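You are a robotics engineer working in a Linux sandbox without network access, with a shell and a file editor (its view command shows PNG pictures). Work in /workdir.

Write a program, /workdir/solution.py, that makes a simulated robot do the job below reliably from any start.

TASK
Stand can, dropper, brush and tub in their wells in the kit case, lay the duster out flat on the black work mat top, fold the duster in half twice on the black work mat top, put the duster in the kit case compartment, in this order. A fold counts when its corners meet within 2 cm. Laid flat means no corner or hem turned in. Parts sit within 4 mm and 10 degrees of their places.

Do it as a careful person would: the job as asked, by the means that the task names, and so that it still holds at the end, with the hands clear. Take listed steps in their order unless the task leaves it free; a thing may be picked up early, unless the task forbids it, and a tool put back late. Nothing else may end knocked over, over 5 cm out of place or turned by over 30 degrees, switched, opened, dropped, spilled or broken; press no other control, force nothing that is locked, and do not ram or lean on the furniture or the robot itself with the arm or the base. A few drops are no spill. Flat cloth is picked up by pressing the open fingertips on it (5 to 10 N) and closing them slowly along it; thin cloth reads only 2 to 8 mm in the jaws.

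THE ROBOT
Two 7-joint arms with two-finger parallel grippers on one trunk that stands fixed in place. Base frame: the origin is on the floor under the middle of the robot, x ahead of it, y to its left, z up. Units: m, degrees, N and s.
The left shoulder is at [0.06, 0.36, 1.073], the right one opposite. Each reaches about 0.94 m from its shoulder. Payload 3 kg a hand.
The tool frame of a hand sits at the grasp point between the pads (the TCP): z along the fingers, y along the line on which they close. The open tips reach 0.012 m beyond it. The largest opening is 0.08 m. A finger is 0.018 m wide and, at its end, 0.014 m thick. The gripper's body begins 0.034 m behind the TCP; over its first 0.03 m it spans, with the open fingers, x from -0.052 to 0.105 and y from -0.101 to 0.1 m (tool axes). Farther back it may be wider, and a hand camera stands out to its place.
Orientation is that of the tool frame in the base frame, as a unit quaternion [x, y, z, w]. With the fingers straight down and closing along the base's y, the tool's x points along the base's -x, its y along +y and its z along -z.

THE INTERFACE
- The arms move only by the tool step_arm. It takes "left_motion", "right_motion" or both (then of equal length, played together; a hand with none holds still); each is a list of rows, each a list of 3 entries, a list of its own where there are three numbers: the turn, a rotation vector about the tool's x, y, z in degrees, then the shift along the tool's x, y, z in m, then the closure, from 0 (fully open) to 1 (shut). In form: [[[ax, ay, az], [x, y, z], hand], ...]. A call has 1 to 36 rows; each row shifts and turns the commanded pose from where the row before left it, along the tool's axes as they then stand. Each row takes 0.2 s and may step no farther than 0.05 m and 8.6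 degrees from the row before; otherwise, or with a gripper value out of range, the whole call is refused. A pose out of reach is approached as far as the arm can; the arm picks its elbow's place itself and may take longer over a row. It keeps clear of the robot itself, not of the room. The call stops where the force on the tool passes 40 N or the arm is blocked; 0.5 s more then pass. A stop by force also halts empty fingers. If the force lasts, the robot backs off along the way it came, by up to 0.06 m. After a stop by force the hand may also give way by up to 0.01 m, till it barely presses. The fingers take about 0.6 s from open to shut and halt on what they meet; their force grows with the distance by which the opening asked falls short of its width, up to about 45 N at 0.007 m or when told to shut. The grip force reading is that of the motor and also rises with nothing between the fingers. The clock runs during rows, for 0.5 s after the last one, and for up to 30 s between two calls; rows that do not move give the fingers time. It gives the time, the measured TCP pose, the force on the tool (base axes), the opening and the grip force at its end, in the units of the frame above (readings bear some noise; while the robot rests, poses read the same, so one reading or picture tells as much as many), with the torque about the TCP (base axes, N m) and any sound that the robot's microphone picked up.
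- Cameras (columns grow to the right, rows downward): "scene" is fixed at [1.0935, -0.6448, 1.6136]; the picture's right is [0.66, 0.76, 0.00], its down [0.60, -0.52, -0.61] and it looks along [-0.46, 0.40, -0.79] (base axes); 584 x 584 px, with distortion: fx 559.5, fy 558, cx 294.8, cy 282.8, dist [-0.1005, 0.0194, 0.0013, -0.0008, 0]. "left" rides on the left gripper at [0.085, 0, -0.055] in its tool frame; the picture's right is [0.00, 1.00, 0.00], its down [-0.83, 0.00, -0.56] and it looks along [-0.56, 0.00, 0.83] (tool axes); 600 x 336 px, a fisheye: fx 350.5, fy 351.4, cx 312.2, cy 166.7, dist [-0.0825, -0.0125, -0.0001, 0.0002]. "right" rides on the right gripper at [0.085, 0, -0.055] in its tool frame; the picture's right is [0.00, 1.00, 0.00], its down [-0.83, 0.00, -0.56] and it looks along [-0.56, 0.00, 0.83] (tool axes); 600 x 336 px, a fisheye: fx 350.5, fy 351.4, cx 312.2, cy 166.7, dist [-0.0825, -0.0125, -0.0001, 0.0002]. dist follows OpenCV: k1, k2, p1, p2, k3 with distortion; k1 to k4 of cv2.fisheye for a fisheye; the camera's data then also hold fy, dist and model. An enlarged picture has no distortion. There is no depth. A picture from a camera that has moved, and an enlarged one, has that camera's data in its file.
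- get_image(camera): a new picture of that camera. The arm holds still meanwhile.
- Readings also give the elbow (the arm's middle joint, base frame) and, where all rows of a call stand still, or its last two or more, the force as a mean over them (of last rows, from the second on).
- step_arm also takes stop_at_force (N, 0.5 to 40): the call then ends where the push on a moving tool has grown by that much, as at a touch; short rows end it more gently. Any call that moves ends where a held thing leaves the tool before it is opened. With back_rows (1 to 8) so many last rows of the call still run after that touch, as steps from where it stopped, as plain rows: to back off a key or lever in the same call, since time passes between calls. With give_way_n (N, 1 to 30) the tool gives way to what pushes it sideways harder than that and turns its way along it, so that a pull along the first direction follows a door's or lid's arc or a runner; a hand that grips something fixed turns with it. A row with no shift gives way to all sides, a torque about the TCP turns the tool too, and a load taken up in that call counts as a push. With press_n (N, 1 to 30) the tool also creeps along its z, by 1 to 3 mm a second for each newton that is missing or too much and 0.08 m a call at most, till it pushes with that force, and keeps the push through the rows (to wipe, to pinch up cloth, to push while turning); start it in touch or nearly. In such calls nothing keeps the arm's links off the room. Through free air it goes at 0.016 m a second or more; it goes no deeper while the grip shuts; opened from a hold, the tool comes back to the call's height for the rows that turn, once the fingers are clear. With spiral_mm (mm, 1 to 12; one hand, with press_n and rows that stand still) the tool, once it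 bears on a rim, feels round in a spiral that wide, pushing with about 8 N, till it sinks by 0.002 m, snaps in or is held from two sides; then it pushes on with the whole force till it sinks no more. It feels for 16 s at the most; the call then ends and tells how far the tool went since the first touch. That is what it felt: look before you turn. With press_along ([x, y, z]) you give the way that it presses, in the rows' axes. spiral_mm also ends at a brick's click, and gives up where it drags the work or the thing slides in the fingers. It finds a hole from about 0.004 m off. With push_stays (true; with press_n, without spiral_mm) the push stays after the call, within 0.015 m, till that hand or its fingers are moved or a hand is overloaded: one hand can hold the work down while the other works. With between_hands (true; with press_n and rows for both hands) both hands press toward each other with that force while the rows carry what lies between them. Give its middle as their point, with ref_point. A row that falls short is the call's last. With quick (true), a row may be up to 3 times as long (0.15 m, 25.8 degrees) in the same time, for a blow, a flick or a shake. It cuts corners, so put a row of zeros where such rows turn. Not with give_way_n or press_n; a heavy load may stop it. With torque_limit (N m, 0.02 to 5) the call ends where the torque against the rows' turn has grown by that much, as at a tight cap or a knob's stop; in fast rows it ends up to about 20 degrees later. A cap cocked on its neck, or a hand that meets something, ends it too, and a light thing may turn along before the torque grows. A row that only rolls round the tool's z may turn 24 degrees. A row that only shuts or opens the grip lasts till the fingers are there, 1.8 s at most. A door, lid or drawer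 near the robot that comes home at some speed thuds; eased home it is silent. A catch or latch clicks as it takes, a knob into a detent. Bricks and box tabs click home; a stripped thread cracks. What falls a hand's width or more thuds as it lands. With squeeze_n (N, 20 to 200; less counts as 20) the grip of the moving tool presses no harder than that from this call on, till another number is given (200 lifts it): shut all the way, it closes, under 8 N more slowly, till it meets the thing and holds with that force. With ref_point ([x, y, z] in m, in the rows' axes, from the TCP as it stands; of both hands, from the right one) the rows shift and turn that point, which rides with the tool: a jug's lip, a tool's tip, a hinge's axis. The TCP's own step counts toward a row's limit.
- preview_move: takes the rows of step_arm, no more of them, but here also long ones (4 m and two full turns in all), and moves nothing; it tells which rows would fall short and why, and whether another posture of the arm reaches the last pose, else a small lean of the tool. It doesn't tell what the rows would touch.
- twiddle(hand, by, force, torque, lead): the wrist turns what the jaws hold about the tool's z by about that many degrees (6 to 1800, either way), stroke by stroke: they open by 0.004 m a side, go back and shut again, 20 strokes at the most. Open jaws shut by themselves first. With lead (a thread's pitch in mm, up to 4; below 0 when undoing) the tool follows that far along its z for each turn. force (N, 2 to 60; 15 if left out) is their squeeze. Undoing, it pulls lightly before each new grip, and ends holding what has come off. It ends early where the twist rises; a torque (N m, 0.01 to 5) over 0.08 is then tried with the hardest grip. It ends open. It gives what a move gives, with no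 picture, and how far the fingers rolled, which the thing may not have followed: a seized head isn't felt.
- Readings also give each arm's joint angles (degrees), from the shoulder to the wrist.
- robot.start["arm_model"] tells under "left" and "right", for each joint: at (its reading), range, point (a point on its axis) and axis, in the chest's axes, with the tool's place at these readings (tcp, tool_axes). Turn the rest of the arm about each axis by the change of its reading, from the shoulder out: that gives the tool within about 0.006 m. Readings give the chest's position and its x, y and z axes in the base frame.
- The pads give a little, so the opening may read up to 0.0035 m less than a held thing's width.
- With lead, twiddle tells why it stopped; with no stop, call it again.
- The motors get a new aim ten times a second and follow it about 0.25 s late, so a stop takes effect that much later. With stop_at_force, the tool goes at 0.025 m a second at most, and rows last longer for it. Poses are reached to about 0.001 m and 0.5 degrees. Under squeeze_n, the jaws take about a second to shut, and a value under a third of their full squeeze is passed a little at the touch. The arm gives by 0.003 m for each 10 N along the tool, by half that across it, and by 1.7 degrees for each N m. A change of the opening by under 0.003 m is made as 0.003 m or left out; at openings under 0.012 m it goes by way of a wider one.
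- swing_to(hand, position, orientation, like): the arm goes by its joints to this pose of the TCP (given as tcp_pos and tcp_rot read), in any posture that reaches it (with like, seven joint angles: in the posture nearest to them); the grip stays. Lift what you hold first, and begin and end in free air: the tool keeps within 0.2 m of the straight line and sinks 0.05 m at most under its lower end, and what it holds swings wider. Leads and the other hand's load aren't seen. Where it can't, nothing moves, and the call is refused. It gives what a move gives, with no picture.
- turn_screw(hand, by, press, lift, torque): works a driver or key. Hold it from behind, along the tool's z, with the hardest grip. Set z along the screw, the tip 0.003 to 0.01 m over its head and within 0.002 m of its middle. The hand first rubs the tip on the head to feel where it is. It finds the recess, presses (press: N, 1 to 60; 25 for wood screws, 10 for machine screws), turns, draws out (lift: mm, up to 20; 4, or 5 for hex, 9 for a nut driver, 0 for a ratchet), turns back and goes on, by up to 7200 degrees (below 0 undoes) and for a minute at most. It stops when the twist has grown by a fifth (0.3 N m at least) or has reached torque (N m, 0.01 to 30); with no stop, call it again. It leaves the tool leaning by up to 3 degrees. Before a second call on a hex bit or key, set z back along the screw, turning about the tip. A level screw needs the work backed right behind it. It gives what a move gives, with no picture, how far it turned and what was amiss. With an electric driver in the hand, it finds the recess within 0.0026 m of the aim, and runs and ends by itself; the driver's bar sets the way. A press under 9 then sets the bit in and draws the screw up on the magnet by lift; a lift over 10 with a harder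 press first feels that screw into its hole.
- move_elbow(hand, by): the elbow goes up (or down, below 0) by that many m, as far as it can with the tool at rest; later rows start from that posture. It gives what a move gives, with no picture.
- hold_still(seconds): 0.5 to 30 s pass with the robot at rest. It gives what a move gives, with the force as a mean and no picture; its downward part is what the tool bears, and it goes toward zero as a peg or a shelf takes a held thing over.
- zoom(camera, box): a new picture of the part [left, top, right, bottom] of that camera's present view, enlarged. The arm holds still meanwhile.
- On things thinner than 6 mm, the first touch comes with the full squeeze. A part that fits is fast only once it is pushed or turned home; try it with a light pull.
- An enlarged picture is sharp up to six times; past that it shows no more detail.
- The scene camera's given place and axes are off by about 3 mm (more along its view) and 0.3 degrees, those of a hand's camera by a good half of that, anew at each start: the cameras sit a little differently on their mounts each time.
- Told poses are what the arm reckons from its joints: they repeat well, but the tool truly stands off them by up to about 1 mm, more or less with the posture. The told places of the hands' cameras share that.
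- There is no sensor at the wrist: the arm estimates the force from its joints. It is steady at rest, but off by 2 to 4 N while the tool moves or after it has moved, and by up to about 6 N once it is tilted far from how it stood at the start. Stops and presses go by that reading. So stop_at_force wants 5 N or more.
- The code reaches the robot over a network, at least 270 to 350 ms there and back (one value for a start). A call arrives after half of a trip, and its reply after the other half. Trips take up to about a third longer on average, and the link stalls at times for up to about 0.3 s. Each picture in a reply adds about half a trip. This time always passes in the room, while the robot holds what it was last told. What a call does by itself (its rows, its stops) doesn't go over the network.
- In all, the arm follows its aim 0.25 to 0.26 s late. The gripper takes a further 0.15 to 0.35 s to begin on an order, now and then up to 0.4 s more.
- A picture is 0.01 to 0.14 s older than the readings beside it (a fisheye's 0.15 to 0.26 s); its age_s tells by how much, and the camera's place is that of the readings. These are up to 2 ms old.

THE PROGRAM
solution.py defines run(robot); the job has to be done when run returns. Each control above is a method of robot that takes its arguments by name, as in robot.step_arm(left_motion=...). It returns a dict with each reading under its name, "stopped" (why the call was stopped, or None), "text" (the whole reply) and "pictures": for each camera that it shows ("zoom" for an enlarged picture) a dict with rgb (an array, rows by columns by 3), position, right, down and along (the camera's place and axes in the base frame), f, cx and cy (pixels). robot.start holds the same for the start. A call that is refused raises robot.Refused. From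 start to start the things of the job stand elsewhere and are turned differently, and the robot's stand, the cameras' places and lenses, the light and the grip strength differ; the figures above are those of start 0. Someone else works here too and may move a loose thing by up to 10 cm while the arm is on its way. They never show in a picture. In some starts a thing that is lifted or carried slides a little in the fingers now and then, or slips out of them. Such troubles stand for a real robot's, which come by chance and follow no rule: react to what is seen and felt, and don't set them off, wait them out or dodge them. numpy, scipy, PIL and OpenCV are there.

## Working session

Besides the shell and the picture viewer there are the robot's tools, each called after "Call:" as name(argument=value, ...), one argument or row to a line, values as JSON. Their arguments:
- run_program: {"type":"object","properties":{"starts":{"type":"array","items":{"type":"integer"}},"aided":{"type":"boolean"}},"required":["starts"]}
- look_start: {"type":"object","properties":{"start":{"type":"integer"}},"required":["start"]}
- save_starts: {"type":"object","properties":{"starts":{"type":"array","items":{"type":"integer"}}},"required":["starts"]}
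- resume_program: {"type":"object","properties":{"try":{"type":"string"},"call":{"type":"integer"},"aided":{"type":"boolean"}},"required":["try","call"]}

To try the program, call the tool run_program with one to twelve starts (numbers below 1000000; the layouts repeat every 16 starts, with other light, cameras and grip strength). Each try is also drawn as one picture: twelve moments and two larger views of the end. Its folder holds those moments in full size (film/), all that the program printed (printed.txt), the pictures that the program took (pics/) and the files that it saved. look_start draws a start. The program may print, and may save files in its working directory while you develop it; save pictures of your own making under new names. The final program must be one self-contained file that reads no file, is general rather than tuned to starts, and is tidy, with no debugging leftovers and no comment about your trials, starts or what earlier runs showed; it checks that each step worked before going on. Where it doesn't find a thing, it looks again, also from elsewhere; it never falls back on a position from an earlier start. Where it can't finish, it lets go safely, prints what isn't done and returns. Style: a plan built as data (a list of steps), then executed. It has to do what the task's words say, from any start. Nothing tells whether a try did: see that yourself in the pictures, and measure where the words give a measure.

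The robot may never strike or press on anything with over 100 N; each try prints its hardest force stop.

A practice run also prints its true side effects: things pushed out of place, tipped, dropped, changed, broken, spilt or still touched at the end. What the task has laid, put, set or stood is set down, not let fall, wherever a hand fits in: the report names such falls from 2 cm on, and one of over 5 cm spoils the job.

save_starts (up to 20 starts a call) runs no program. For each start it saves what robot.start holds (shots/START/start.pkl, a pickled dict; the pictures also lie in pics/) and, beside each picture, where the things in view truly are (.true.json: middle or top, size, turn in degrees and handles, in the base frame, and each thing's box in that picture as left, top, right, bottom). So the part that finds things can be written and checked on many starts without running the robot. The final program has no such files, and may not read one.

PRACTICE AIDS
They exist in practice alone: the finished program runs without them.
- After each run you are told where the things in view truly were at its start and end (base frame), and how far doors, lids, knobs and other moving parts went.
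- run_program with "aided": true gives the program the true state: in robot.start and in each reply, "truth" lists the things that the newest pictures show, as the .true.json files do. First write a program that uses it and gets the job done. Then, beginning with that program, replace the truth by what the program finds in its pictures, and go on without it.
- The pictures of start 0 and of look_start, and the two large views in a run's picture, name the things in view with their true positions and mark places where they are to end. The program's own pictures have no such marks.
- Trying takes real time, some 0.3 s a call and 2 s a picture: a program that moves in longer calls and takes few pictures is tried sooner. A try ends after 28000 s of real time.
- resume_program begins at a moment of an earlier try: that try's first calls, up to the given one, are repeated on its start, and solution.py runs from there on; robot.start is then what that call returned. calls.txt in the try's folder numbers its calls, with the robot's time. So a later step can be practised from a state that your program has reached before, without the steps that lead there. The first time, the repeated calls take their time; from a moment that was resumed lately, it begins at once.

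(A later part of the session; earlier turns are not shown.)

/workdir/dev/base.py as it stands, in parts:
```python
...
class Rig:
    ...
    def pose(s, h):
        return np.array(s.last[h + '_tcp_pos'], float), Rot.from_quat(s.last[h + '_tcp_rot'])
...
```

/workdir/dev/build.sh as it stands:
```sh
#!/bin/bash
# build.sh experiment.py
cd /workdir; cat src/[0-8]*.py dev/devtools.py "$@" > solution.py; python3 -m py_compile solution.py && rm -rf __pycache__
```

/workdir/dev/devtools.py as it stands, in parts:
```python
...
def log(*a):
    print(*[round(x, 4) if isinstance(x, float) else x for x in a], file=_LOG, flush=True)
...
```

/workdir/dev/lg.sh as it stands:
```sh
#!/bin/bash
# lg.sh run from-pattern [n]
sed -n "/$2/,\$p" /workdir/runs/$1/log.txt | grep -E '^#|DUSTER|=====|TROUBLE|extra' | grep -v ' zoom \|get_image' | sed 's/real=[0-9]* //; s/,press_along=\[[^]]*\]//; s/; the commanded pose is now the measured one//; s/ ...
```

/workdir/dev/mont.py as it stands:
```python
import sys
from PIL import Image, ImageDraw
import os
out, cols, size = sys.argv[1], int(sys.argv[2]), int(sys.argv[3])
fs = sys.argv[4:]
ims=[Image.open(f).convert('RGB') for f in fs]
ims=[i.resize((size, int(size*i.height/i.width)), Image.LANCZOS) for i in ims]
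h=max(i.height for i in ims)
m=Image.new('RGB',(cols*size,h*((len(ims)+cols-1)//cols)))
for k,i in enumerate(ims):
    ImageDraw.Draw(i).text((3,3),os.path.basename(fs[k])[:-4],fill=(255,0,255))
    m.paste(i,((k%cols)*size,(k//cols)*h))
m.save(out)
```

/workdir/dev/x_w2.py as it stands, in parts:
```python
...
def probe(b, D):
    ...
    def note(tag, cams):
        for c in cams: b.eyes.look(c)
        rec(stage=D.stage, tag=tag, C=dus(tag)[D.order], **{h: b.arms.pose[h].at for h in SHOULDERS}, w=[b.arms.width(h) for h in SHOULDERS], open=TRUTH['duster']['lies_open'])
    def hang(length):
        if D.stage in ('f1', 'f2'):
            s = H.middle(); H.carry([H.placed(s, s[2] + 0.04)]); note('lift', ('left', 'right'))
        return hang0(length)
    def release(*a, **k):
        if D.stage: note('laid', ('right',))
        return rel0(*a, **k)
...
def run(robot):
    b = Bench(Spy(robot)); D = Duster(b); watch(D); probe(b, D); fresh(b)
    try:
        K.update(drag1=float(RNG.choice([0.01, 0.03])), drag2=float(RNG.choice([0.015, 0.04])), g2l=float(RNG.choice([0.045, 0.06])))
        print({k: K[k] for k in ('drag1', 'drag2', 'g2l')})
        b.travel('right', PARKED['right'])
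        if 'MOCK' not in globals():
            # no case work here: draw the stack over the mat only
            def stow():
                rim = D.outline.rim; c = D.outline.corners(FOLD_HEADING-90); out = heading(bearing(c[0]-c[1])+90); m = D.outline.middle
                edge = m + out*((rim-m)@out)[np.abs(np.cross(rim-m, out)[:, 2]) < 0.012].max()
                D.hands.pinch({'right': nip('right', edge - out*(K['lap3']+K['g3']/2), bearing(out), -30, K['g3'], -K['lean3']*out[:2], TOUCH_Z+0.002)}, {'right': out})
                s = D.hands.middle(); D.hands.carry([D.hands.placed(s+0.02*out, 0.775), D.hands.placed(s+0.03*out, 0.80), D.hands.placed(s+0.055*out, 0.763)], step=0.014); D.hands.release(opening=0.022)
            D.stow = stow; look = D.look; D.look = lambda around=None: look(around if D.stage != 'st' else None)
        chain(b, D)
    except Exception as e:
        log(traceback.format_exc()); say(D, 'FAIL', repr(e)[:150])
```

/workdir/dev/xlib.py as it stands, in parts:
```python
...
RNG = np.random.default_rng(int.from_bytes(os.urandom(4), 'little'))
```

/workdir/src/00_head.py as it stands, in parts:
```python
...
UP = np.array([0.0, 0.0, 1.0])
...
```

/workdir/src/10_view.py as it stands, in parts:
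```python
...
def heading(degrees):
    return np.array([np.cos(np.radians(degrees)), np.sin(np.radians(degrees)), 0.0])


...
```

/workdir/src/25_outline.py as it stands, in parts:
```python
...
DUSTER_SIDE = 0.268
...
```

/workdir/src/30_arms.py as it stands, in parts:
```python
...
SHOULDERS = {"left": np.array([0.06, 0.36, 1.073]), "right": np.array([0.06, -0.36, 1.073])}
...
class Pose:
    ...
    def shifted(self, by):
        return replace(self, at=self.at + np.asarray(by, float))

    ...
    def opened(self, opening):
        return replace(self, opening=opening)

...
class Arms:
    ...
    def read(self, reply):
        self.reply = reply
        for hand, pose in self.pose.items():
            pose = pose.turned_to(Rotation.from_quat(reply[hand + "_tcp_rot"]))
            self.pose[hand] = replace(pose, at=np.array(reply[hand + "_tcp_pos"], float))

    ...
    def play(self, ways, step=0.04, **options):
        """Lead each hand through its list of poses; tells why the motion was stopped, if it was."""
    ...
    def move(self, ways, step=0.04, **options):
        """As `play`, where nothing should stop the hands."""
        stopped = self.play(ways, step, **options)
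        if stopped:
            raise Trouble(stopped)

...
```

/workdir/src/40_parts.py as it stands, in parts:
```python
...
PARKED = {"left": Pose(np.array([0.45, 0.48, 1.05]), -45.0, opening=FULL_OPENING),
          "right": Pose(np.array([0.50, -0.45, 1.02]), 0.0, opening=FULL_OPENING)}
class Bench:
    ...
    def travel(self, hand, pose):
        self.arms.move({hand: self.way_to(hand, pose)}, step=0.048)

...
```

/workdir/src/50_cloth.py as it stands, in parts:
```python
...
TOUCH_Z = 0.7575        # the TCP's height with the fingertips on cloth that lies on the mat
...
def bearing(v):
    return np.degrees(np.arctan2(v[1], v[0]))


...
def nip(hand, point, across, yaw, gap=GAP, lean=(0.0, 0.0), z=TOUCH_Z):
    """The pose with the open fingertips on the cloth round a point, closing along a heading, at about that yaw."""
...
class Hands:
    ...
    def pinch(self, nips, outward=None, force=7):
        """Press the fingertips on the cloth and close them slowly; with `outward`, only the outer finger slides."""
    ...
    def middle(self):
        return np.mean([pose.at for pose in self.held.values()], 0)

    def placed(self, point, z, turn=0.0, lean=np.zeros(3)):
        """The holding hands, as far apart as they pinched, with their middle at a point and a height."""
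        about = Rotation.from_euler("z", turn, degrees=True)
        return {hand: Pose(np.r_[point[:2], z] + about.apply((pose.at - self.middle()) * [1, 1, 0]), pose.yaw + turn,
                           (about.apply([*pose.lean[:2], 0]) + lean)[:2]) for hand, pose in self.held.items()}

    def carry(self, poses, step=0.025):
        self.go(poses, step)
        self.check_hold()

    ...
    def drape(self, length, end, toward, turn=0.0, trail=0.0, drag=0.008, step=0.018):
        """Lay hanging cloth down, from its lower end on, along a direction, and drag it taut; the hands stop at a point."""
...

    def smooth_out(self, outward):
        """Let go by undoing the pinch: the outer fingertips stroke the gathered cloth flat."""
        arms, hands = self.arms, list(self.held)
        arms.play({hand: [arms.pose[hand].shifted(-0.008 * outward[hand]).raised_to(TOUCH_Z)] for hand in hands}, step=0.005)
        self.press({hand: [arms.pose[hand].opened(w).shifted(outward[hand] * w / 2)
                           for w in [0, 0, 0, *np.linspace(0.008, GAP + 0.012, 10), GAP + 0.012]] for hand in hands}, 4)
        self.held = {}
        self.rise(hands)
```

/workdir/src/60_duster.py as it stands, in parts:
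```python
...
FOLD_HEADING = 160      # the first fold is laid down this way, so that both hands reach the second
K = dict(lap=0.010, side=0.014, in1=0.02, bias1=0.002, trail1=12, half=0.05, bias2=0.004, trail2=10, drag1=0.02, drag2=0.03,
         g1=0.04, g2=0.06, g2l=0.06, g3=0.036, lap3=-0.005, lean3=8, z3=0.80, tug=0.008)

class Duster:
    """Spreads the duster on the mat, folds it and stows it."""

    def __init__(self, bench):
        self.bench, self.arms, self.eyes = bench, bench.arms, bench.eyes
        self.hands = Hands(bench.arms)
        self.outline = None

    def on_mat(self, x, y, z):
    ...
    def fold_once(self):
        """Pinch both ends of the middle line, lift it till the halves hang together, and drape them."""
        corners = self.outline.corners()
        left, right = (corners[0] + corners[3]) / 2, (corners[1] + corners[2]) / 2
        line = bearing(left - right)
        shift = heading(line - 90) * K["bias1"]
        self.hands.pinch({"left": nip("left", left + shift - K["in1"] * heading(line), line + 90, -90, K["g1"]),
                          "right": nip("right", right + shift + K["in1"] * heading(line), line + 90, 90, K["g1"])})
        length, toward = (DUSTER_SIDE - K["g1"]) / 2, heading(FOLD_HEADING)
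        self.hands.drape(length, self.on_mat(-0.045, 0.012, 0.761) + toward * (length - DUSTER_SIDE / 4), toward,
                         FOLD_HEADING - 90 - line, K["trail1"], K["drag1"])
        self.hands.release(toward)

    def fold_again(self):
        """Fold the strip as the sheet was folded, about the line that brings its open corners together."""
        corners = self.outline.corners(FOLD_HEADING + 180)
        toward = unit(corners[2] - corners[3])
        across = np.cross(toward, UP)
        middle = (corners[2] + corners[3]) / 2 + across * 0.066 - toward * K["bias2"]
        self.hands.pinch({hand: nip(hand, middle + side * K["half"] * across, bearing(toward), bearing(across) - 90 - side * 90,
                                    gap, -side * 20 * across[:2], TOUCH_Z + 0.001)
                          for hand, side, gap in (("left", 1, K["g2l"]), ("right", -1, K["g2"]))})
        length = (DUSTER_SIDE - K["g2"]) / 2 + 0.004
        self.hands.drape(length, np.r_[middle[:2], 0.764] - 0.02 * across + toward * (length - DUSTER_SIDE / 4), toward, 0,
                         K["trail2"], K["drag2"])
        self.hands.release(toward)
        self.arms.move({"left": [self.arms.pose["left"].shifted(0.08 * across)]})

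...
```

```bash
cd /workdir; cat > dev/t_rec.py <<'E'
import json, glob, numpy as np, sys
def h(a): return np.array([np.cos(np.radians(a)), np.sin(np.radians(a)), 0])
def mm(v): return str((np.array(v)*1000).round().astype(int).tolist()).replace(' ', '')
H=float(sys.argv[3]) if len(sys.argv)>3 else 160
F=np.array([-h(H),h(H-90),[0,0,1]]).T
for f in sorted(glob.glob(f'/workdir/runs/{sys.argv[1]}_*/log.txt')):
    print(f.split('/')[-2])
    for l in open(f):
        if l.startswith('REC'):
            r=json.loads(l[4:])
            if r['stage'] not in sys.argv[2].split(','): continue
            C=np.array(r['C'])
            if 'right' in r: o=np.array(r['right']); o[2]=0.743; print(' ',r['stage'],r['tag'],mm((C-o)@F),'left',mm((r['left']-o)@F),np.round(np.array(r['w'])*1e3,1))
            else: print(' ',r['stage'],r['tag'],mm((C-C.mean(0))@F))
E
python3 dev/t_rec.py 033 f2; python3 dev/mont.py /tmp/m.png 4 450 $(for s in 4 8 24 36 40; do ls runs/033_start$s/pics/*_left.png | sed -n 3p;  ls runs/033_start$s/pics/*_right.png | sed -n '4p;5p'; ls runs/033_start$s/pics/*_zoom.png | sed -n '6p'; done); bash dev/lg.sh 033_start20 'fold 2' 20
```

```text
033_start20
  f2 lift [[-3,105,0],[12,-105,0],[13,-102,3],[6,101,0]] left [-107,0,51] [3.8 8.8]
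033_start24
  f2 lift [[6,99,0],[19,-98,0],[23,-93,2],[15,93,0]] left [-109,0,53] [2.9 3.4]
  f2 laid [[6,114,3],[12,113,1],[20,101,0],[16,108,0]] left [-108,0,21] [2.9 3.7]
  f2 done [[-8,6,2],[-2,4,1],[6,-7,-1],[3,-2,-1]]
033_start36
  f2 lift [[9,98,0],[13,-101,0],[23,-92,2],[18,96,0]] left [-107,0,52] [6.7 3.4]
  f2 laid [[-6,124,1],[-9,119,0],[18,78,0],[19,111,0]] left [-108,-1,21] [6.7 3.4]
  f2 done [[-10,15,1],[-15,12,0],[12,-29,0],[13,3,0]]
033_start4
  f2 lift [[0,104,0],[11,-104,0],[12,-105,2],[9,99,0]] left [-107,-1,52] [ 7.2 10.1]
  f2 laid [[-21,130,2],[-20,129,0],[-7,112,0],[11,114,0]] left [-106,-1,21] [ 7.  10.1]
  f2 done [[-11,9,1],[-13,8,0],[3,-8,-1],[22,-9,-1]]
033_start40
  f2 lift [[-3,104,0],[8,-104,0],[12,-102,3],[6,100,0]] left [-109,-2,51] [3.3 9. ]
  f2 laid [[-10,125,1],[-13,124,1],[-4,115,0],[8,114,0]] left [-107,-3,21] [3.3 9. ]
  f2 done [[-6,7,1],[-10,5,1],[0,-3,0],[16,-9,0]]
033_start8
  f2 lift [[-1,105,0],[11,-109,0],[12,-104,2],[8,100,0]] left [-107,1,51] [3.7 8.5]
  f2 laid [[-61,149,22],[-52,110,0],[4,107,0],[7,115,0]] left [-106,1,23] [3.7 8.5]
  f2 done [[-34,30,17],[-28,-8,-6],[27,-12,-6],[36,-10,-6]]
===== fold 2
#44 t=118.8 l27,r27   | l [.6461,-.1133,.7833] F[.3,.5,.8] w.0454 g.1 | r [.7467,-.1512,.7834] F[1.9,-1.1,-.3] w.0608 g.1
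#45 t=12.8 l4,r4,stop_at_force=7   | l [.6437,-.114,.7602] F[.4,.5,1.9] w.0454 g.0 | r [.7453,-.1509,.761] F[-.3,-1.0,.0] w.0608 g.1
#46 t=126.0 l18,r18,press_n=7   | l [.6449,-.1148,.7584] F[.7,1.1,6.4] w.0077 g27.0 | r [.7468,-.1507,.7595] F[-2.0,-2.0,7.2] w.009 g37.4
#47 t=127.2 l2,r2   | l [.6443,-.1141,.794] F[1.7,.7,.6] w.0038 g12.6 | r [.7453,-.1509,.7939] F[-.9,.1,-.1] w.0088 g37.2
   DUSTER lift [[.786,-.058,.743],[.723,-.251,.746],[.721,-.254,.743],[.779,-.051,.743]] open .4 top .796 
#50 t=13.0 l5,r5   | l [.6444,-.1143,.8968] F[2.2,.9,-1.1] w.004 g12.8 | r [.7468,-.1507,.8982] F[-.2,-.3,-.7] w.0088 g37.5
#51 t=132.5 l5,r5   | l [.6964,-.0198,.8979] F[1.1,-.4,1.8] w.0038 g12.6 | r [.802,-.0436,.8959] F[-.5,.1,-.2] w.0083 g36.3
    extra {'left hand out of reach,approached as far as the arm can': 'row 5 (row 5: the arm would meet the other arm; short by .014 m and 1.0 degrees)'}
    log('===== fold 2'); D.stage = 'f2'; D.fold_again(); o = D.look(); C = dus('fold2')[order]; rec(stage='f2',tag='done',C=C,Q=o.corners())
    self.hands.drape(length,np.r_[middle[:2],.764] - .02 * across + toward * (length - DUSTER_SIDE / 4),toward,0,
```

View /tmp/m.png

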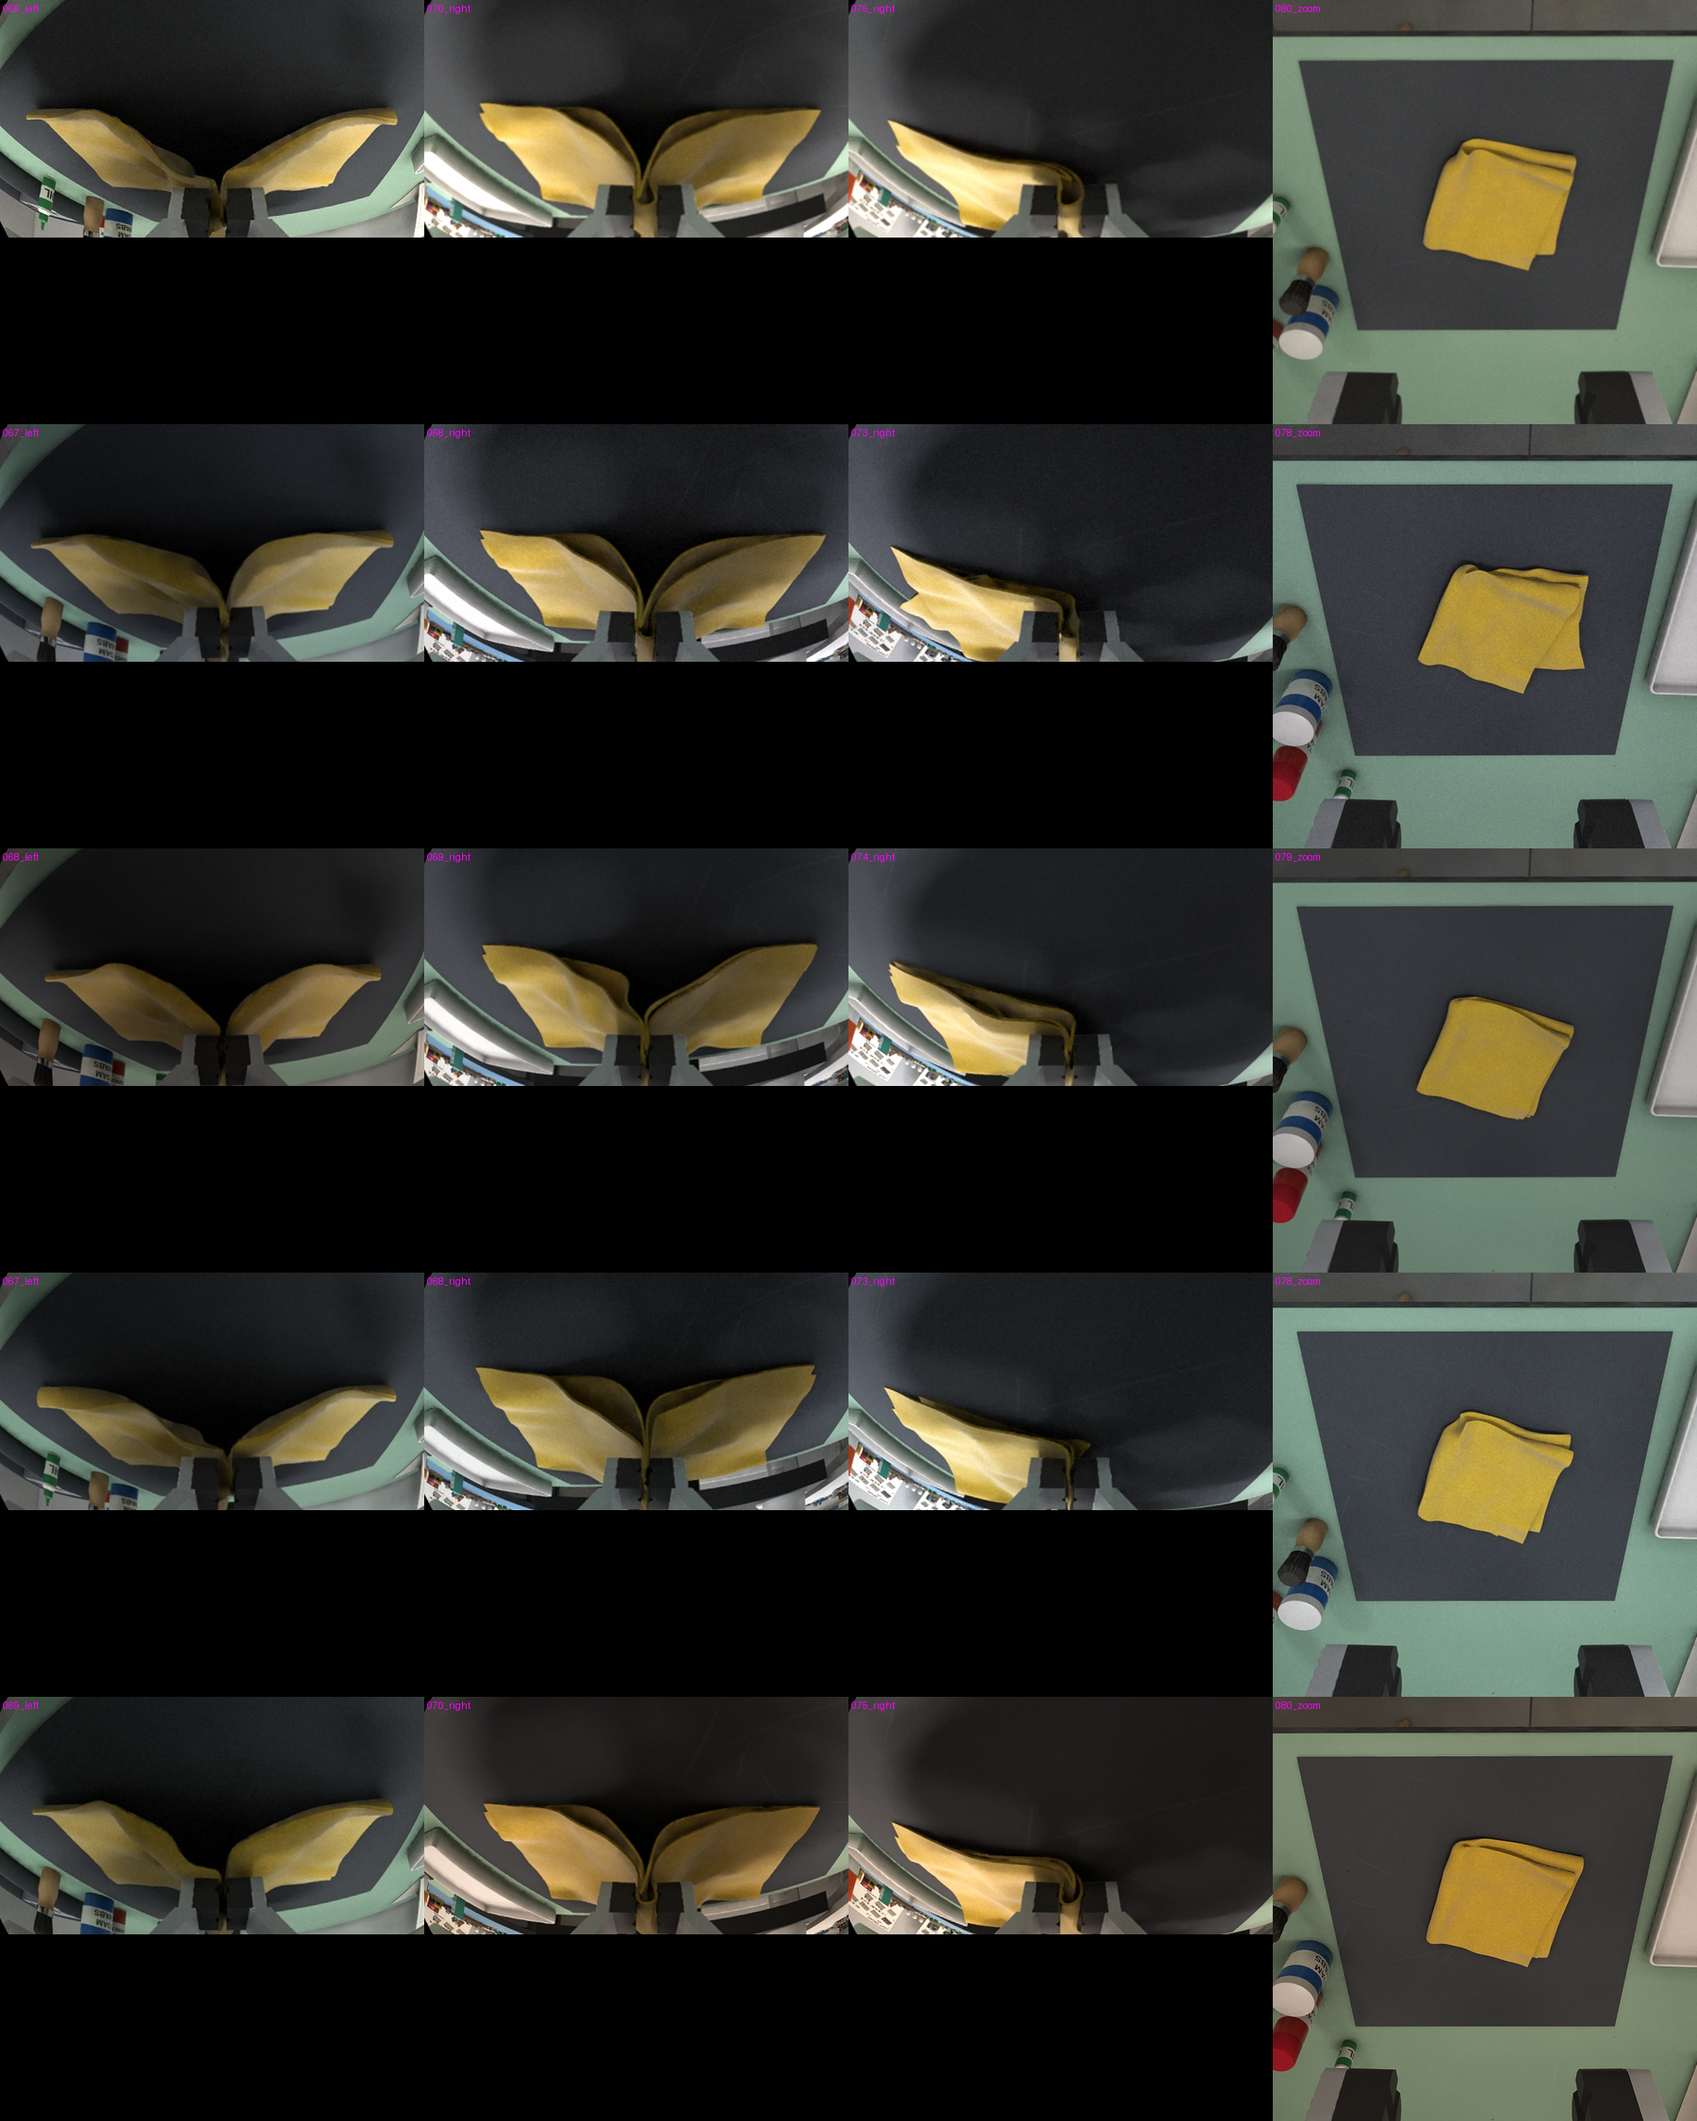

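```bash
cd /workdir; python3 - <<'E'
p='src/50_cloth.py'; s=open(p).read()
a=s.index("    def release("); b=s.index("    def smooth_out(")
s=s[:a]+'''    def release(self, outward=np.zeros(3), opening=0.03, sweep=0.0):
        """Open and rise; with `outward`, only the outer finger moves, and then the inner one sweeps the loop over."""
        ways = {}
        for hand in self.held:
            way = [self.arms.pose[hand].opened(w).shifted(outward * w / 2) for w in opening * np.array([0.25, 0.5, 0.75, 1, 1, 1])]
            ways[hand] = way + [way[-1].shifted(share * sweep * outward + rise * UP) for share, rise in
                                ((0.5, 0.006), (1, 0.012), (1, 0.03), (1, 0.1))]
        self.held = {}
        self.arms.play(ways)

'''+s[b:]
open(p,'w').write(s)
p='src/60_duster.py'; s=open(p).read()
a=s.index("K = dict("); b=s.index("class Duster")
s=s[:a]+'''K = dict(lap=0.010, side=0.014, in1=0.02, bias1=(0.004, 0.0025), trail1=12, half=(0.054, 0.05), bias2=0.001, trail2=15, drag1=0.012, drag2=0.015,
         g1=0.04, g2=0.08, lean2=(22, 22), f2=7, g3=0.036, lap3=-0.005, lean3=8, z3=0.80, tug=0.008, sweep2=0.015)


'''+s[b:]
s=s.replace('''        shift = heading(line - 90) * K["bias1"]
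        self.hands.pinch({"left": nip("left", left + shift - K["in1"] * heading(line), line + 90, -90, K["g1"]),
                          "right": nip("right", right + shift + K["in1"] * heading(line), line + 90, 90, K["g1"])})''',
'''        shift = heading(line - 90)
        self.hands.pinch({"left": nip("left", left + shift * K["bias1"][0] - K["in1"] * heading(line), line + 90, -90, K["g1"]),
                          "right": nip("right", right + shift * K["bias1"][1] + K["in1"] * heading(line), line + 90, 90, K["g1"])})''')
a=s.index('        self.hands.pinch({hand: nip(hand, middle + side * K["half"]'); b=s.index('        self.arms.move({"left": [self.arms.pose["left"].shifted(0.08')
s=s[:a]+'''        self.hands.pinch({hand: nip(hand, middle + side * half * across, bearing(toward), bearing(across) - 90 - side * 90,
                                    K["g2"], -side * lean * across[:2], TOUCH_Z + 0.001)
                          for hand, side, half, lean in zip(SHOULDERS, (1, -1), K["half"], K["lean2"])}, force=K["f2"])
        length = (DUSTER_SIDE - K["g2"]) / 2 + 0.005
        self.hands.drape(length, np.r_[middle[:2], 0.765] - 0.02 * across + toward * (length - 0.03), toward, 0,
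                         K["trail2"], K["drag2"])
        self.hands.release(toward, 0.04, K["sweep2"])
'''+s[b:]
open(p,'w').write(s)
p='dev/x_w2.py'; s=open(p).read()
s=s.replace('''        if D.stage in ('f1', 'f2'):
            s = H.middle(); H.carry([H.placed(s, s[2] + 0.04)]); note('lift', ('left', 'right'))
        return hang0(length)''','''        if D.stage == 'f2':
            s = H.middle(); H.carry([H.placed(s, s[2] + 0.04)]); note('lift', ('right',))
        z = hang0(length)
        if D.stage == 'f2': note('hang', ('right',))
        return z''').replace("if D.stage: note('laid'","if D.stage in ('f2', 'st'): note('laid'")
a=s.index("        K.update(drag1"); b=s.index("        b.travel('right', PARKED")
s=s[:a]+'''        K.update(f2=int(RNG.choice([7, 11])), sweep2=float(RNG.choice([0, 0.02])), **[dict(), dict(lean2=(25, 17), half=(0.058, 0.046))][RNG.integers(2)])
        print({k: K[k] for k in ('f2', 'sweep2', 'lean2')})
'''+s[b:]
s=s.replace("D.hands.placed(s+0.03*out, 0.80), D.hands.placed(s+0.055*out, 0.763)", "D.hands.placed(s+0.015*out+[-0.02,0,0], 0.80), D.hands.placed(s+0.03*out+[-0.04,0,0], 0.763)")
open(p,'w').write(s)
E
bash dev/build.sh dev/xlib.py dev/x_w2.py; python3 dev/mock.py 4 | tail -2
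```

```text
f2 [[-114,60],[-78,-121],[122,-56],[70,117]] 280 0.97 3.0@0/3.0@0
end [[-87,95],[-115,-87],[96,-94],[106,86]] 280 0.97 0.79 3.0@0
```

Call:
run_program(
  starts=[4,8,20,24,36,40],
  aided=true,
)

```text
start 4: the program ran to its end; ended at 130 s after 43 calls; force stops 0; side effects: ck duster is still touched; picture: runs/034_start4/film.png
truly, at the start (base frame, m): spray can middle [0.896, -0.428, 0.794], turned 105.0 degrees; oil dropper middle [0.709, -0.367, 0.777], turned 77.0 degrees; dusting brush middle [0.78, -0.343, 0.785], turned 126.0 degrees; swab tub middle [0.847, -0.353, 0.779], turned 93.0 degrees; duster middle [0.672, 0.145, 0.756], its own corners [[0.592, 0.24, 0.746], [0.564, 0.058, 0.745], [0.774, 0.051, 0.745], [0.784, 0.231, 0.745]], 54% lying open; black work mat top top [0.73, -0.145, 0.742], turned -90.0 degrees; kit case compartment top [0.675, -0.517, 0.744], turned -90.0 degrees; kit case middle [0.71, -0.517, 0.757], turned -90.0 degrees; rag dish middle [0.674, 0.145, 0.751], turned -92.0 degrees; new battery middle [0.62, 0.288, 0.771], turned -82.0 degrees; thick lens middle [0.718, 0.36, 0.85], turned -90.0 degrees; reflector cup middle [0.718, 0.36, 0.833], turned -90.0 degrees; lantern head middle [0.718, 0.36, 0.825], turned -90.0 degrees; light puck middle [0.718, 0.36, 0.826], turned -90.0 degrees
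truly, at the end (base frame, m): spray can middle [0.896, -0.428, 0.794], turned 105.0 degrees; oil dropper middle [0.709, -0.367, 0.777], turned 77.0 degrees; dusting brush middle [0.78, -0.343, 0.785], turned 126.0 degrees; swab tub middle [0.847, -0.353, 0.779], turned 93.0 degrees; duster middle [0.69, -0.14, 0.761], its own corners [[0.786, -0.081, 0.743], [0.721, -0.246, 0.745], [0.718, -0.246, 0.743], [0.779, -0.073, 0.743]], 37% lying open; black work mat top top [0.73, -0.145, 0.742], turned -90.0 degrees; kit case compartment top [0.675, -0.517, 0.744], turned -90.0 degrees; rag dish middle [0.674, 0.145, 0.751], turned -92.0 degrees; kit case middle [0.71, -0.517, 0.757], turned -90.0 degrees; new battery middle [0.62, 0.288, 0.771], turned -82.0 degrees; scrap tray middle [0.862, 0.26, 0.755], turned -90.0 degrees
{'f2': 11, 'sweep2': 0.0, 'lean2': (22, 22)}
flat [268,268,265,262] [266,266,263,262] 8.4@17/2.4@18 2.6@17/2.4@16
taut 0.991 [270,269,264,264] [-139,149] [121,-122]
f1 [7,1] [0,0] 0.499 2.4@14/2.4@16
FAIL Trouble('the left arm fell short') 8.4@24/5.3@24

start 8: the program ran to its end; ended at 203 s after 65 calls; force stops 0; side effects: none; picture: runs/034_start8/film.png
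truly, at the start (base frame, m): spray can middle [0.843, -0.365, 0.794], turned -91.0 degrees; oil dropper middle [0.934, -0.328, 0.777], turned 92.0 degrees; dusting brush middle [0.694, -0.348, 0.785], turned 26.0 degrees; swab tub middle [0.785, -0.347, 0.779], turned -89.0 degrees; duster middle [0.676, 0.14, 0.756], its own corners [[0.595, 0.234, 0.746], [0.568, 0.053, 0.745], [0.778, 0.045, 0.745], [0.787, 0.226, 0.745]], 54% lying open; black work mat top top [0.73, -0.145, 0.742], turned -90.0 degrees; kit case compartment top [0.675, -0.517, 0.744], turned -90.0 degrees; rag dish middle [0.678, 0.139, 0.751], turned -92.0 degrees; new battery middle [0.62, 0.288, 0.771], turned -82.0 degrees; thick lens middle [0.718, 0.36, 0.85], turned -90.0 degrees; lantern head middle [0.718, 0.36, 0.825], turned -90.0 degrees; lantern body middle [0.718, 0.36, 0.769], turned -90.0 degrees
truly, at the end (base frame, m): spray can middle [0.843, -0.365, 0.794], turned -91.0 degrees; oil dropper middle [0.934, -0.328, 0.777], turned 92.0 degrees; dusting brush middle [0.692, -0.353, 0.785], turned 23.0 degrees; swab tub middle [0.785, -0.347, 0.779], turned -89.0 degrees; duster middle [0.674, -0.2, 0.749], its own corners [[0.753, -0.179, 0.745], [0.757, -0.204, 0.746], [0.77, -0.176, 0.743], [0.75, -0.179, 0.745]], 28% lying open; black work mat top top [0.73, -0.145, 0.742], turned -90.0 degrees; kit case compartment top [0.675, -0.517, 0.744], turned -90.0 degrees; new battery middle [0.62, 0.288, 0.771], turned -82.0 degrees; thick lens middle [0.718, 0.36, 0.85], turned -90.0 degrees; lantern head middle [0.718, 0.36, 0.825], turned -90.0 degrees; rag dish middle [0.678, 0.139, 0.751], turned -92.0 degrees; lantern body middle [0.718, 0.36, 0.769], turned -90.0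 degrees; scrap tray middle [0.862, 0.26, 0.755], turned -90.0 degrees; dead battery middle [0.85, 0.47, 0.771], turned -90.0 degrees
{'f2': 11, 'sweep2': 0.0, 'lean2': (25, 17)}
flat [262,271,266,267] [261,269,265,265] 2.0@42/2.2@35 2.5@30/2.2@35
taut 0.997 [270,270,266,265] [-146,146] [127,-113]
f1 [7,2] [1,4] 0.498 2.2@37/2.0@44
f2 [[-5,9],[6,21],[-2,-41],[1,11]] 63 0.257 3.0@44/4.5@44
end [[-8,6],[12,9],[-1,-19],[-5,6]] 31 0.266 0.771 4.7@4

start 20: the program ran to its end; ended at 185 s after 62 calls; force stops 0; side effects: none; picture: runs/034_start20/film.png
truly, at the start (base frame, m): spray can middle [0.896, -0.428, 0.794], turned 105.0 degrees; oil dropper middle [0.709, -0.367, 0.777], turned 77.0 degrees; dusting brush middle [0.78, -0.343, 0.785], turned 126.0 degrees; swab tub middle [0.847, -0.353, 0.779], turned 93.0 degrees; duster middle [0.672, 0.145, 0.756], its own corners [[0.592, 0.24, 0.746], [0.564, 0.058, 0.745], [0.774, 0.051, 0.745], [0.784, 0.231, 0.745]], 54% lying open; black work mat top top [0.73, -0.145, 0.742], turned -90.0 degrees; kit case compartment top [0.675, -0.517, 0.744], turned -90.0 degrees; rag dish middle [0.674, 0.145, 0.751], turned -92.0 degrees; new battery middle [0.62, 0.288, 0.771], turned -82.0 degrees; sponge middle [0.2, -0.67, 0.776]
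truly, at the end (base frame, m): spray can middle [0.896, -0.428, 0.794], turned 105.0 degrees; oil dropper middle [0.702, -0.396, 0.751], turned -67.0 degrees; dusting brush middle [0.78, -0.343, 0.785], turned 126.0 degrees; swab tub middle [0.847, -0.353, 0.779], turned 93.0 degrees; duster middle [0.667, -0.194, 0.747], its own corners [[0.743, -0.165, 0.747], [0.738, -0.204, 0.743], [0.763, -0.168, 0.745], [0.731, -0.148, 0.746]], 30% lying open; black work mat top top [0.73, -0.145, 0.742], turned -90.0 degrees; kit case compartment top [0.675, -0.517, 0.744], turned -90.0 degrees; new battery middle [0.62, 0.288, 0.771], turned -82.0 degrees; thick lens middle [0.718, 0.36, 0.85], turned -90.0 degrees; lantern head middle [0.718, 0.36, 0.825], turned -90.0 degrees; rag dish middle [0.674, 0.145, 0.751], turned -92.0 degrees; lantern body middle [0.718, 0.36, 0.769], turned -90.0 degrees; scrap tray middle [0.862, 0.26, 0.755], turned -90.0 degrees; dead battery middle [0.85, 0.47, 0.771], turned -90.0 degrees
{'f2': 7, 'sweep2': 0.02, 'lean2': (22, 22)}
flat [262,269,267,267] [260,268,265,265] 2.3@31/2.2@37 2.3@37/2.2@37
taut 0.998 [270,271,266,265] [-143,147] [131,-112]
f1 [5,4] [4,3] 0.5 2.3@38/2.2@37
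f2 [[-17,19],[11,9],[7,-38],[0,10]] 62 0.272 3.6@38/3.8@37
end [[-13,23],[19,3],[-6,-33],[-1,6]] 57 0.285 0.764 8.5@28

start 24: the program ran to its end; ended at 185 s after 65 calls; force stops 0; side effects: none; picture: runs/034_start24/film.png
truly, at the start (base frame, m): spray can middle [0.843, -0.365, 0.794], turned -91.0 degrees; oil dropper middle [0.934, -0.328, 0.777], turned 92.0 degrees; dusting brush middle [0.694, -0.348, 0.785], turned 26.0 degrees; swab tub middle [0.785, -0.347, 0.779], turned -89.0 degrees; duster middle [0.676, 0.14, 0.756], its own corners [[0.595, 0.234, 0.746], [0.568, 0.053, 0.745], [0.778, 0.045, 0.745], [0.787, 0.226, 0.745]], 54% lying open; black work mat top top [0.73, -0.145, 0.742], turned -90.0 degrees; kit case compartment top [0.675, -0.517, 0.744], turned -90.0 degrees; rag dish middle [0.678, 0.139, 0.751], turned -92.0 degrees; thick lens middle [0.718, 0.36, 0.85], turned -90.0 degrees; reflector cup middle [0.718, 0.36, 0.833], turned -90.0 degrees; new battery middle [0.62, 0.288, 0.771], turned -82.0 degrees; lantern head middle [0.718, 0.36, 0.825], turned -90.0 degrees; kit case middle [0.71, -0.517, 0.757], turned -90.0 degrees; lantern body middle [0.718, 0.36, 0.769], turned -90.0 degrees; scrap tray middle [0.862, 0.26, 0.755], turned -90.0 degrees
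truly, at the end (base frame, m): spray can middle [0.843, -0.365, 0.794], turned -91.0 degrees; oil dropper middle [0.934, -0.328, 0.777], turned 92.0 degrees; dusting brush middle [0.687, -0.36, 0.785], turned 18.0 degrees; swab tub middle [0.785, -0.347, 0.779], turned -89.0 degrees; duster middle [0.667, -0.201, 0.746], its own corners [[0.754, -0.193, 0.747], [0.758, -0.191, 0.743], [0.757, -0.18, 0.745], [0.752, -0.186, 0.746]], 28% lying open; black work mat top top [0.73, -0.145, 0.742], turned -90.0 degrees; kit case compartment top [0.675, -0.517, 0.744], turned -90.0 degrees; new battery middle [0.62, 0.288, 0.771], turned -82.0 degrees; thick lens middle [0.718, 0.36, 0.85], turned -90.0 degrees; reflector cup middle [0.718, 0.36, 0.833], turned -90.0 degrees; lantern head middle [0.718, 0.36, 0.825], turned -90.0 degrees; rag dish middle [0.678, 0.139, 0.751], turned -92.0 degrees; lantern body middle [0.718, 0.36, 0.769], turned -90.0 degrees; scrap tray middle [0.862, 0.26, 0.755], turned -90.0 degrees; dead battery middle [0.85, 0.47, 0.771], turned -90.0 degrees
{'f2': 11, 'sweep2': 0.0, 'lean2': (22, 22)}
flat [269,268,266,263] [267,267,264,262] 2.2@39/2.2@31 2.4@25/2.4@24
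taut 0.993 [270,270,266,264] [-148,147] [124,-114]
f1 [5,1] [2,2] 0.499 2.2@29/2.1@39
f2 [[-4,2],[-2,2],[6,-7],[0,3]] 14 0.253 3.7@39/4.6@40
end [[-3,2],[2,8],[3,-4],[-1,-6]] 13 0.256 0.768 6.9@22

start 36: the program ran to its end; ended at 136 s after 44 calls; force stops 0; side effects: ck duster is still touched; picture: runs/034_start36/film.png
truly, at the start (base frame, m): spray can middle [0.896, -0.428, 0.794], turned 105.0 degrees; oil dropper middle [0.709, -0.367, 0.777], turned 77.0 degrees; dusting brush middle [0.78, -0.343, 0.785], turned 126.0 degrees; swab tub middle [0.847, -0.353, 0.779], turned 93.0 degrees; duster middle [0.672, 0.145, 0.756], its own corners [[0.592, 0.24, 0.746], [0.564, 0.058, 0.745], [0.774, 0.051, 0.745], [0.784, 0.231, 0.745]], 54% lying open; black work mat top top [0.73, -0.145, 0.742], turned -90.0 degrees; kit case compartment top [0.675, -0.517, 0.744], turned -90.0 degrees; rag dish middle [0.674, 0.145, 0.751], turned -92.0 degrees; new battery middle [0.62, 0.288, 0.771], turned -82.0 degrees; thick lens middle [0.718, 0.36, 0.85], turned -90.0 degrees
truly, at the end (base frame, m): spray can middle [0.896, -0.428, 0.794], turned 105.0 degrees; oil dropper middle [0.709, -0.367, 0.777], turned 77.0 degrees; dusting brush middle [0.78, -0.343, 0.785], turned 126.0 degrees; swab tub middle [0.847, -0.353, 0.779], turned 93.0 degrees; duster middle [0.698, -0.145, 0.761], its own corners [[0.791, -0.086, 0.743], [0.748, -0.244, 0.745], [0.746, -0.244, 0.743], [0.779, -0.066, 0.743]], 38% lying open; black work mat top top [0.73, -0.145, 0.742], turned -90.0 degrees; kit case compartment top [0.675, -0.517, 0.744], turned -90.0 degrees; rag dish middle [0.674, 0.145, 0.751], turned -92.0 degrees; kit case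 middle [0.71, -0.517, 0.757], turned -90.0 degrees; new battery middle [0.62, 0.288, 0.771], turned -82.0 degrees; scrap tray middle [0.862, 0.26, 0.755], turned -90.0 degrees
{'f2': 11, 'sweep2': 0.02, 'lean2': (25, 17)}
flat [267,268,267,264] [263,264,265,260] 2.2@39/2.2@30 2.5@25/2.2@39
taut 0.981 [270,269,266,265] [-147,149] [123,-114]
f1 [9,1] [2,1] 0.489 2.2@29/2.2@31
FAIL Trouble('the right arm fell short') 2.8@31/4.2@39

start 40: the program ran to its end; ended at 131 s after 43 calls; force stops 0; side effects: ck duster is still touched; picture: runs/034_start40/film.png
truly, at the start (base frame, m): spray can middle [0.843, -0.365, 0.794], turned -91.0 degrees; oil dropper middle [0.934, -0.328, 0.777], turned 92.0 degrees; dusting brush middle [0.694, -0.348, 0.785], turned 26.0 degrees; swab tub middle [0.785, -0.347, 0.779], turned -89.0 degrees; duster middle [0.676, 0.14, 0.756], its own corners [[0.595, 0.234, 0.746], [0.568, 0.053, 0.745], [0.778, 0.045, 0.745], [0.787, 0.226, 0.745]], 54% lying open; black work mat top top [0.73, -0.145, 0.742], turned -90.0 degrees; kit case compartment top [0.675, -0.517, 0.744], turned -90.0 degrees; rag dish middle [0.678, 0.139, 0.751], turned -92.0 degrees; new battery middle [0.62, 0.288, 0.771], turned -82.0 degrees; thick lens middle [0.718, 0.36, 0.85], turned -90.0 degrees; reflector cup middle [0.718, 0.36, 0.833], turned -90.0 degrees; lantern head middle [0.718, 0.36, 0.825], turned -90.0 degrees; light puck middle [0.718, 0.36, 0.826], turned -90.0 degrees
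truly, at the end (base frame, m): spray can middle [0.843, -0.365, 0.794], turned -91.0 degrees; oil dropper middle [0.934, -0.328, 0.777], turned 92.0 degrees; dusting brush middle [0.694, -0.348, 0.785], turned 26.0 degrees; swab tub middle [0.785, -0.347, 0.779], turned -89.0 degrees; duster middle [0.692, -0.138, 0.76], its own corners [[0.787, -0.076, 0.744], [0.718, -0.244, 0.745], [0.71, -0.25, 0.743], [0.782, -0.077, 0.743]], 35% lying open; black work mat top top [0.73, -0.145, 0.742], turned -90.0 degrees; kit case compartment top [0.675, -0.517, 0.744], turned -90.0 degrees; rag dish middle [0.678, 0.139, 0.751], turned -92.0 degrees; kit case middle [0.71, -0.517, 0.757], turned -90.0 degrees; new battery middle [0.62, 0.288, 0.771], turned -82.0 degrees; scrap tray middle [0.862, 0.26, 0.755], turned -90.0 degrees
{'f2': 11, 'sweep2': 0.02, 'lean2': (22, 22)}
flat [264,269,266,264] [262,267,264,264] 2.4@24/2.4@26 2.4@22/2.4@29
taut 0.988 [270,270,266,264] [-138,147] [125,-123]
f1 [3,2] [2,2] 0.498 2.4@32/2.1@26
FAIL Trouble('the left arm fell short') 4.5@32/8.4@28
```

```bash
cd /workdir; python3 dev/t_rec.py 034 f2
```

```text
034_start20
  f2 lift [[-7,100,0],[20,-94,0],[26,-85,1],[2,95,0]] left [-113,2,51] [3.4 3.6]
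  f2 hang [[-17,8,12],[13,-8,20],[14,-34,37],[0,26,25]] left [-113,1,145] [3.4 3.6]
  f2 laid [[-16,119,2],[12,109,4],[6,61,0],[1,111,2]] left [-113,-1,22] [3.6 3.6]
  f2 done [[-17,19,0],[11,9,2],[7,-38,-2],[0,10,-1]]
034_start24
  f2 lift [[-1,89,0],[6,-90,0],[9,-90,2],[3,90,0]] left [-114,-1,56] [3.7 4.6]
  f2 hang [[-1,5,22],[-2,-14,22],[3,-26,28],[-4,18,25]] left [-113,0,146] [3.7 4.6]
  f2 laid [[0,110,3],[0,110,2],[7,102,0],[2,112,4]] left [-112,0,23] [3.9 4.6]
  f2 done [[-4,2,1],[-2,2,0],[6,-7,-2],[0,3,2]]
034_start36
034_start4
034_start40
034_start8
  f2 lift [[11,82,0],[26,-95,0],[28,-88,1],[17,84,0]] left [-113,0,48] [3.  4.5]
  f2 hang [[12,9,36],[20,-10,22],[7,-34,36],[17,9,38]] left [-114,-1,145] [3.  4.5]
  f2 laid [[11,97,2],[19,108,0],[14,48,0],[16,99,2]] left [-112,-2,22] [3.  4.5]
  f2 done [[-5,9,1],[6,21,-1],[-2,-41,-1],[1,11,1]]
```

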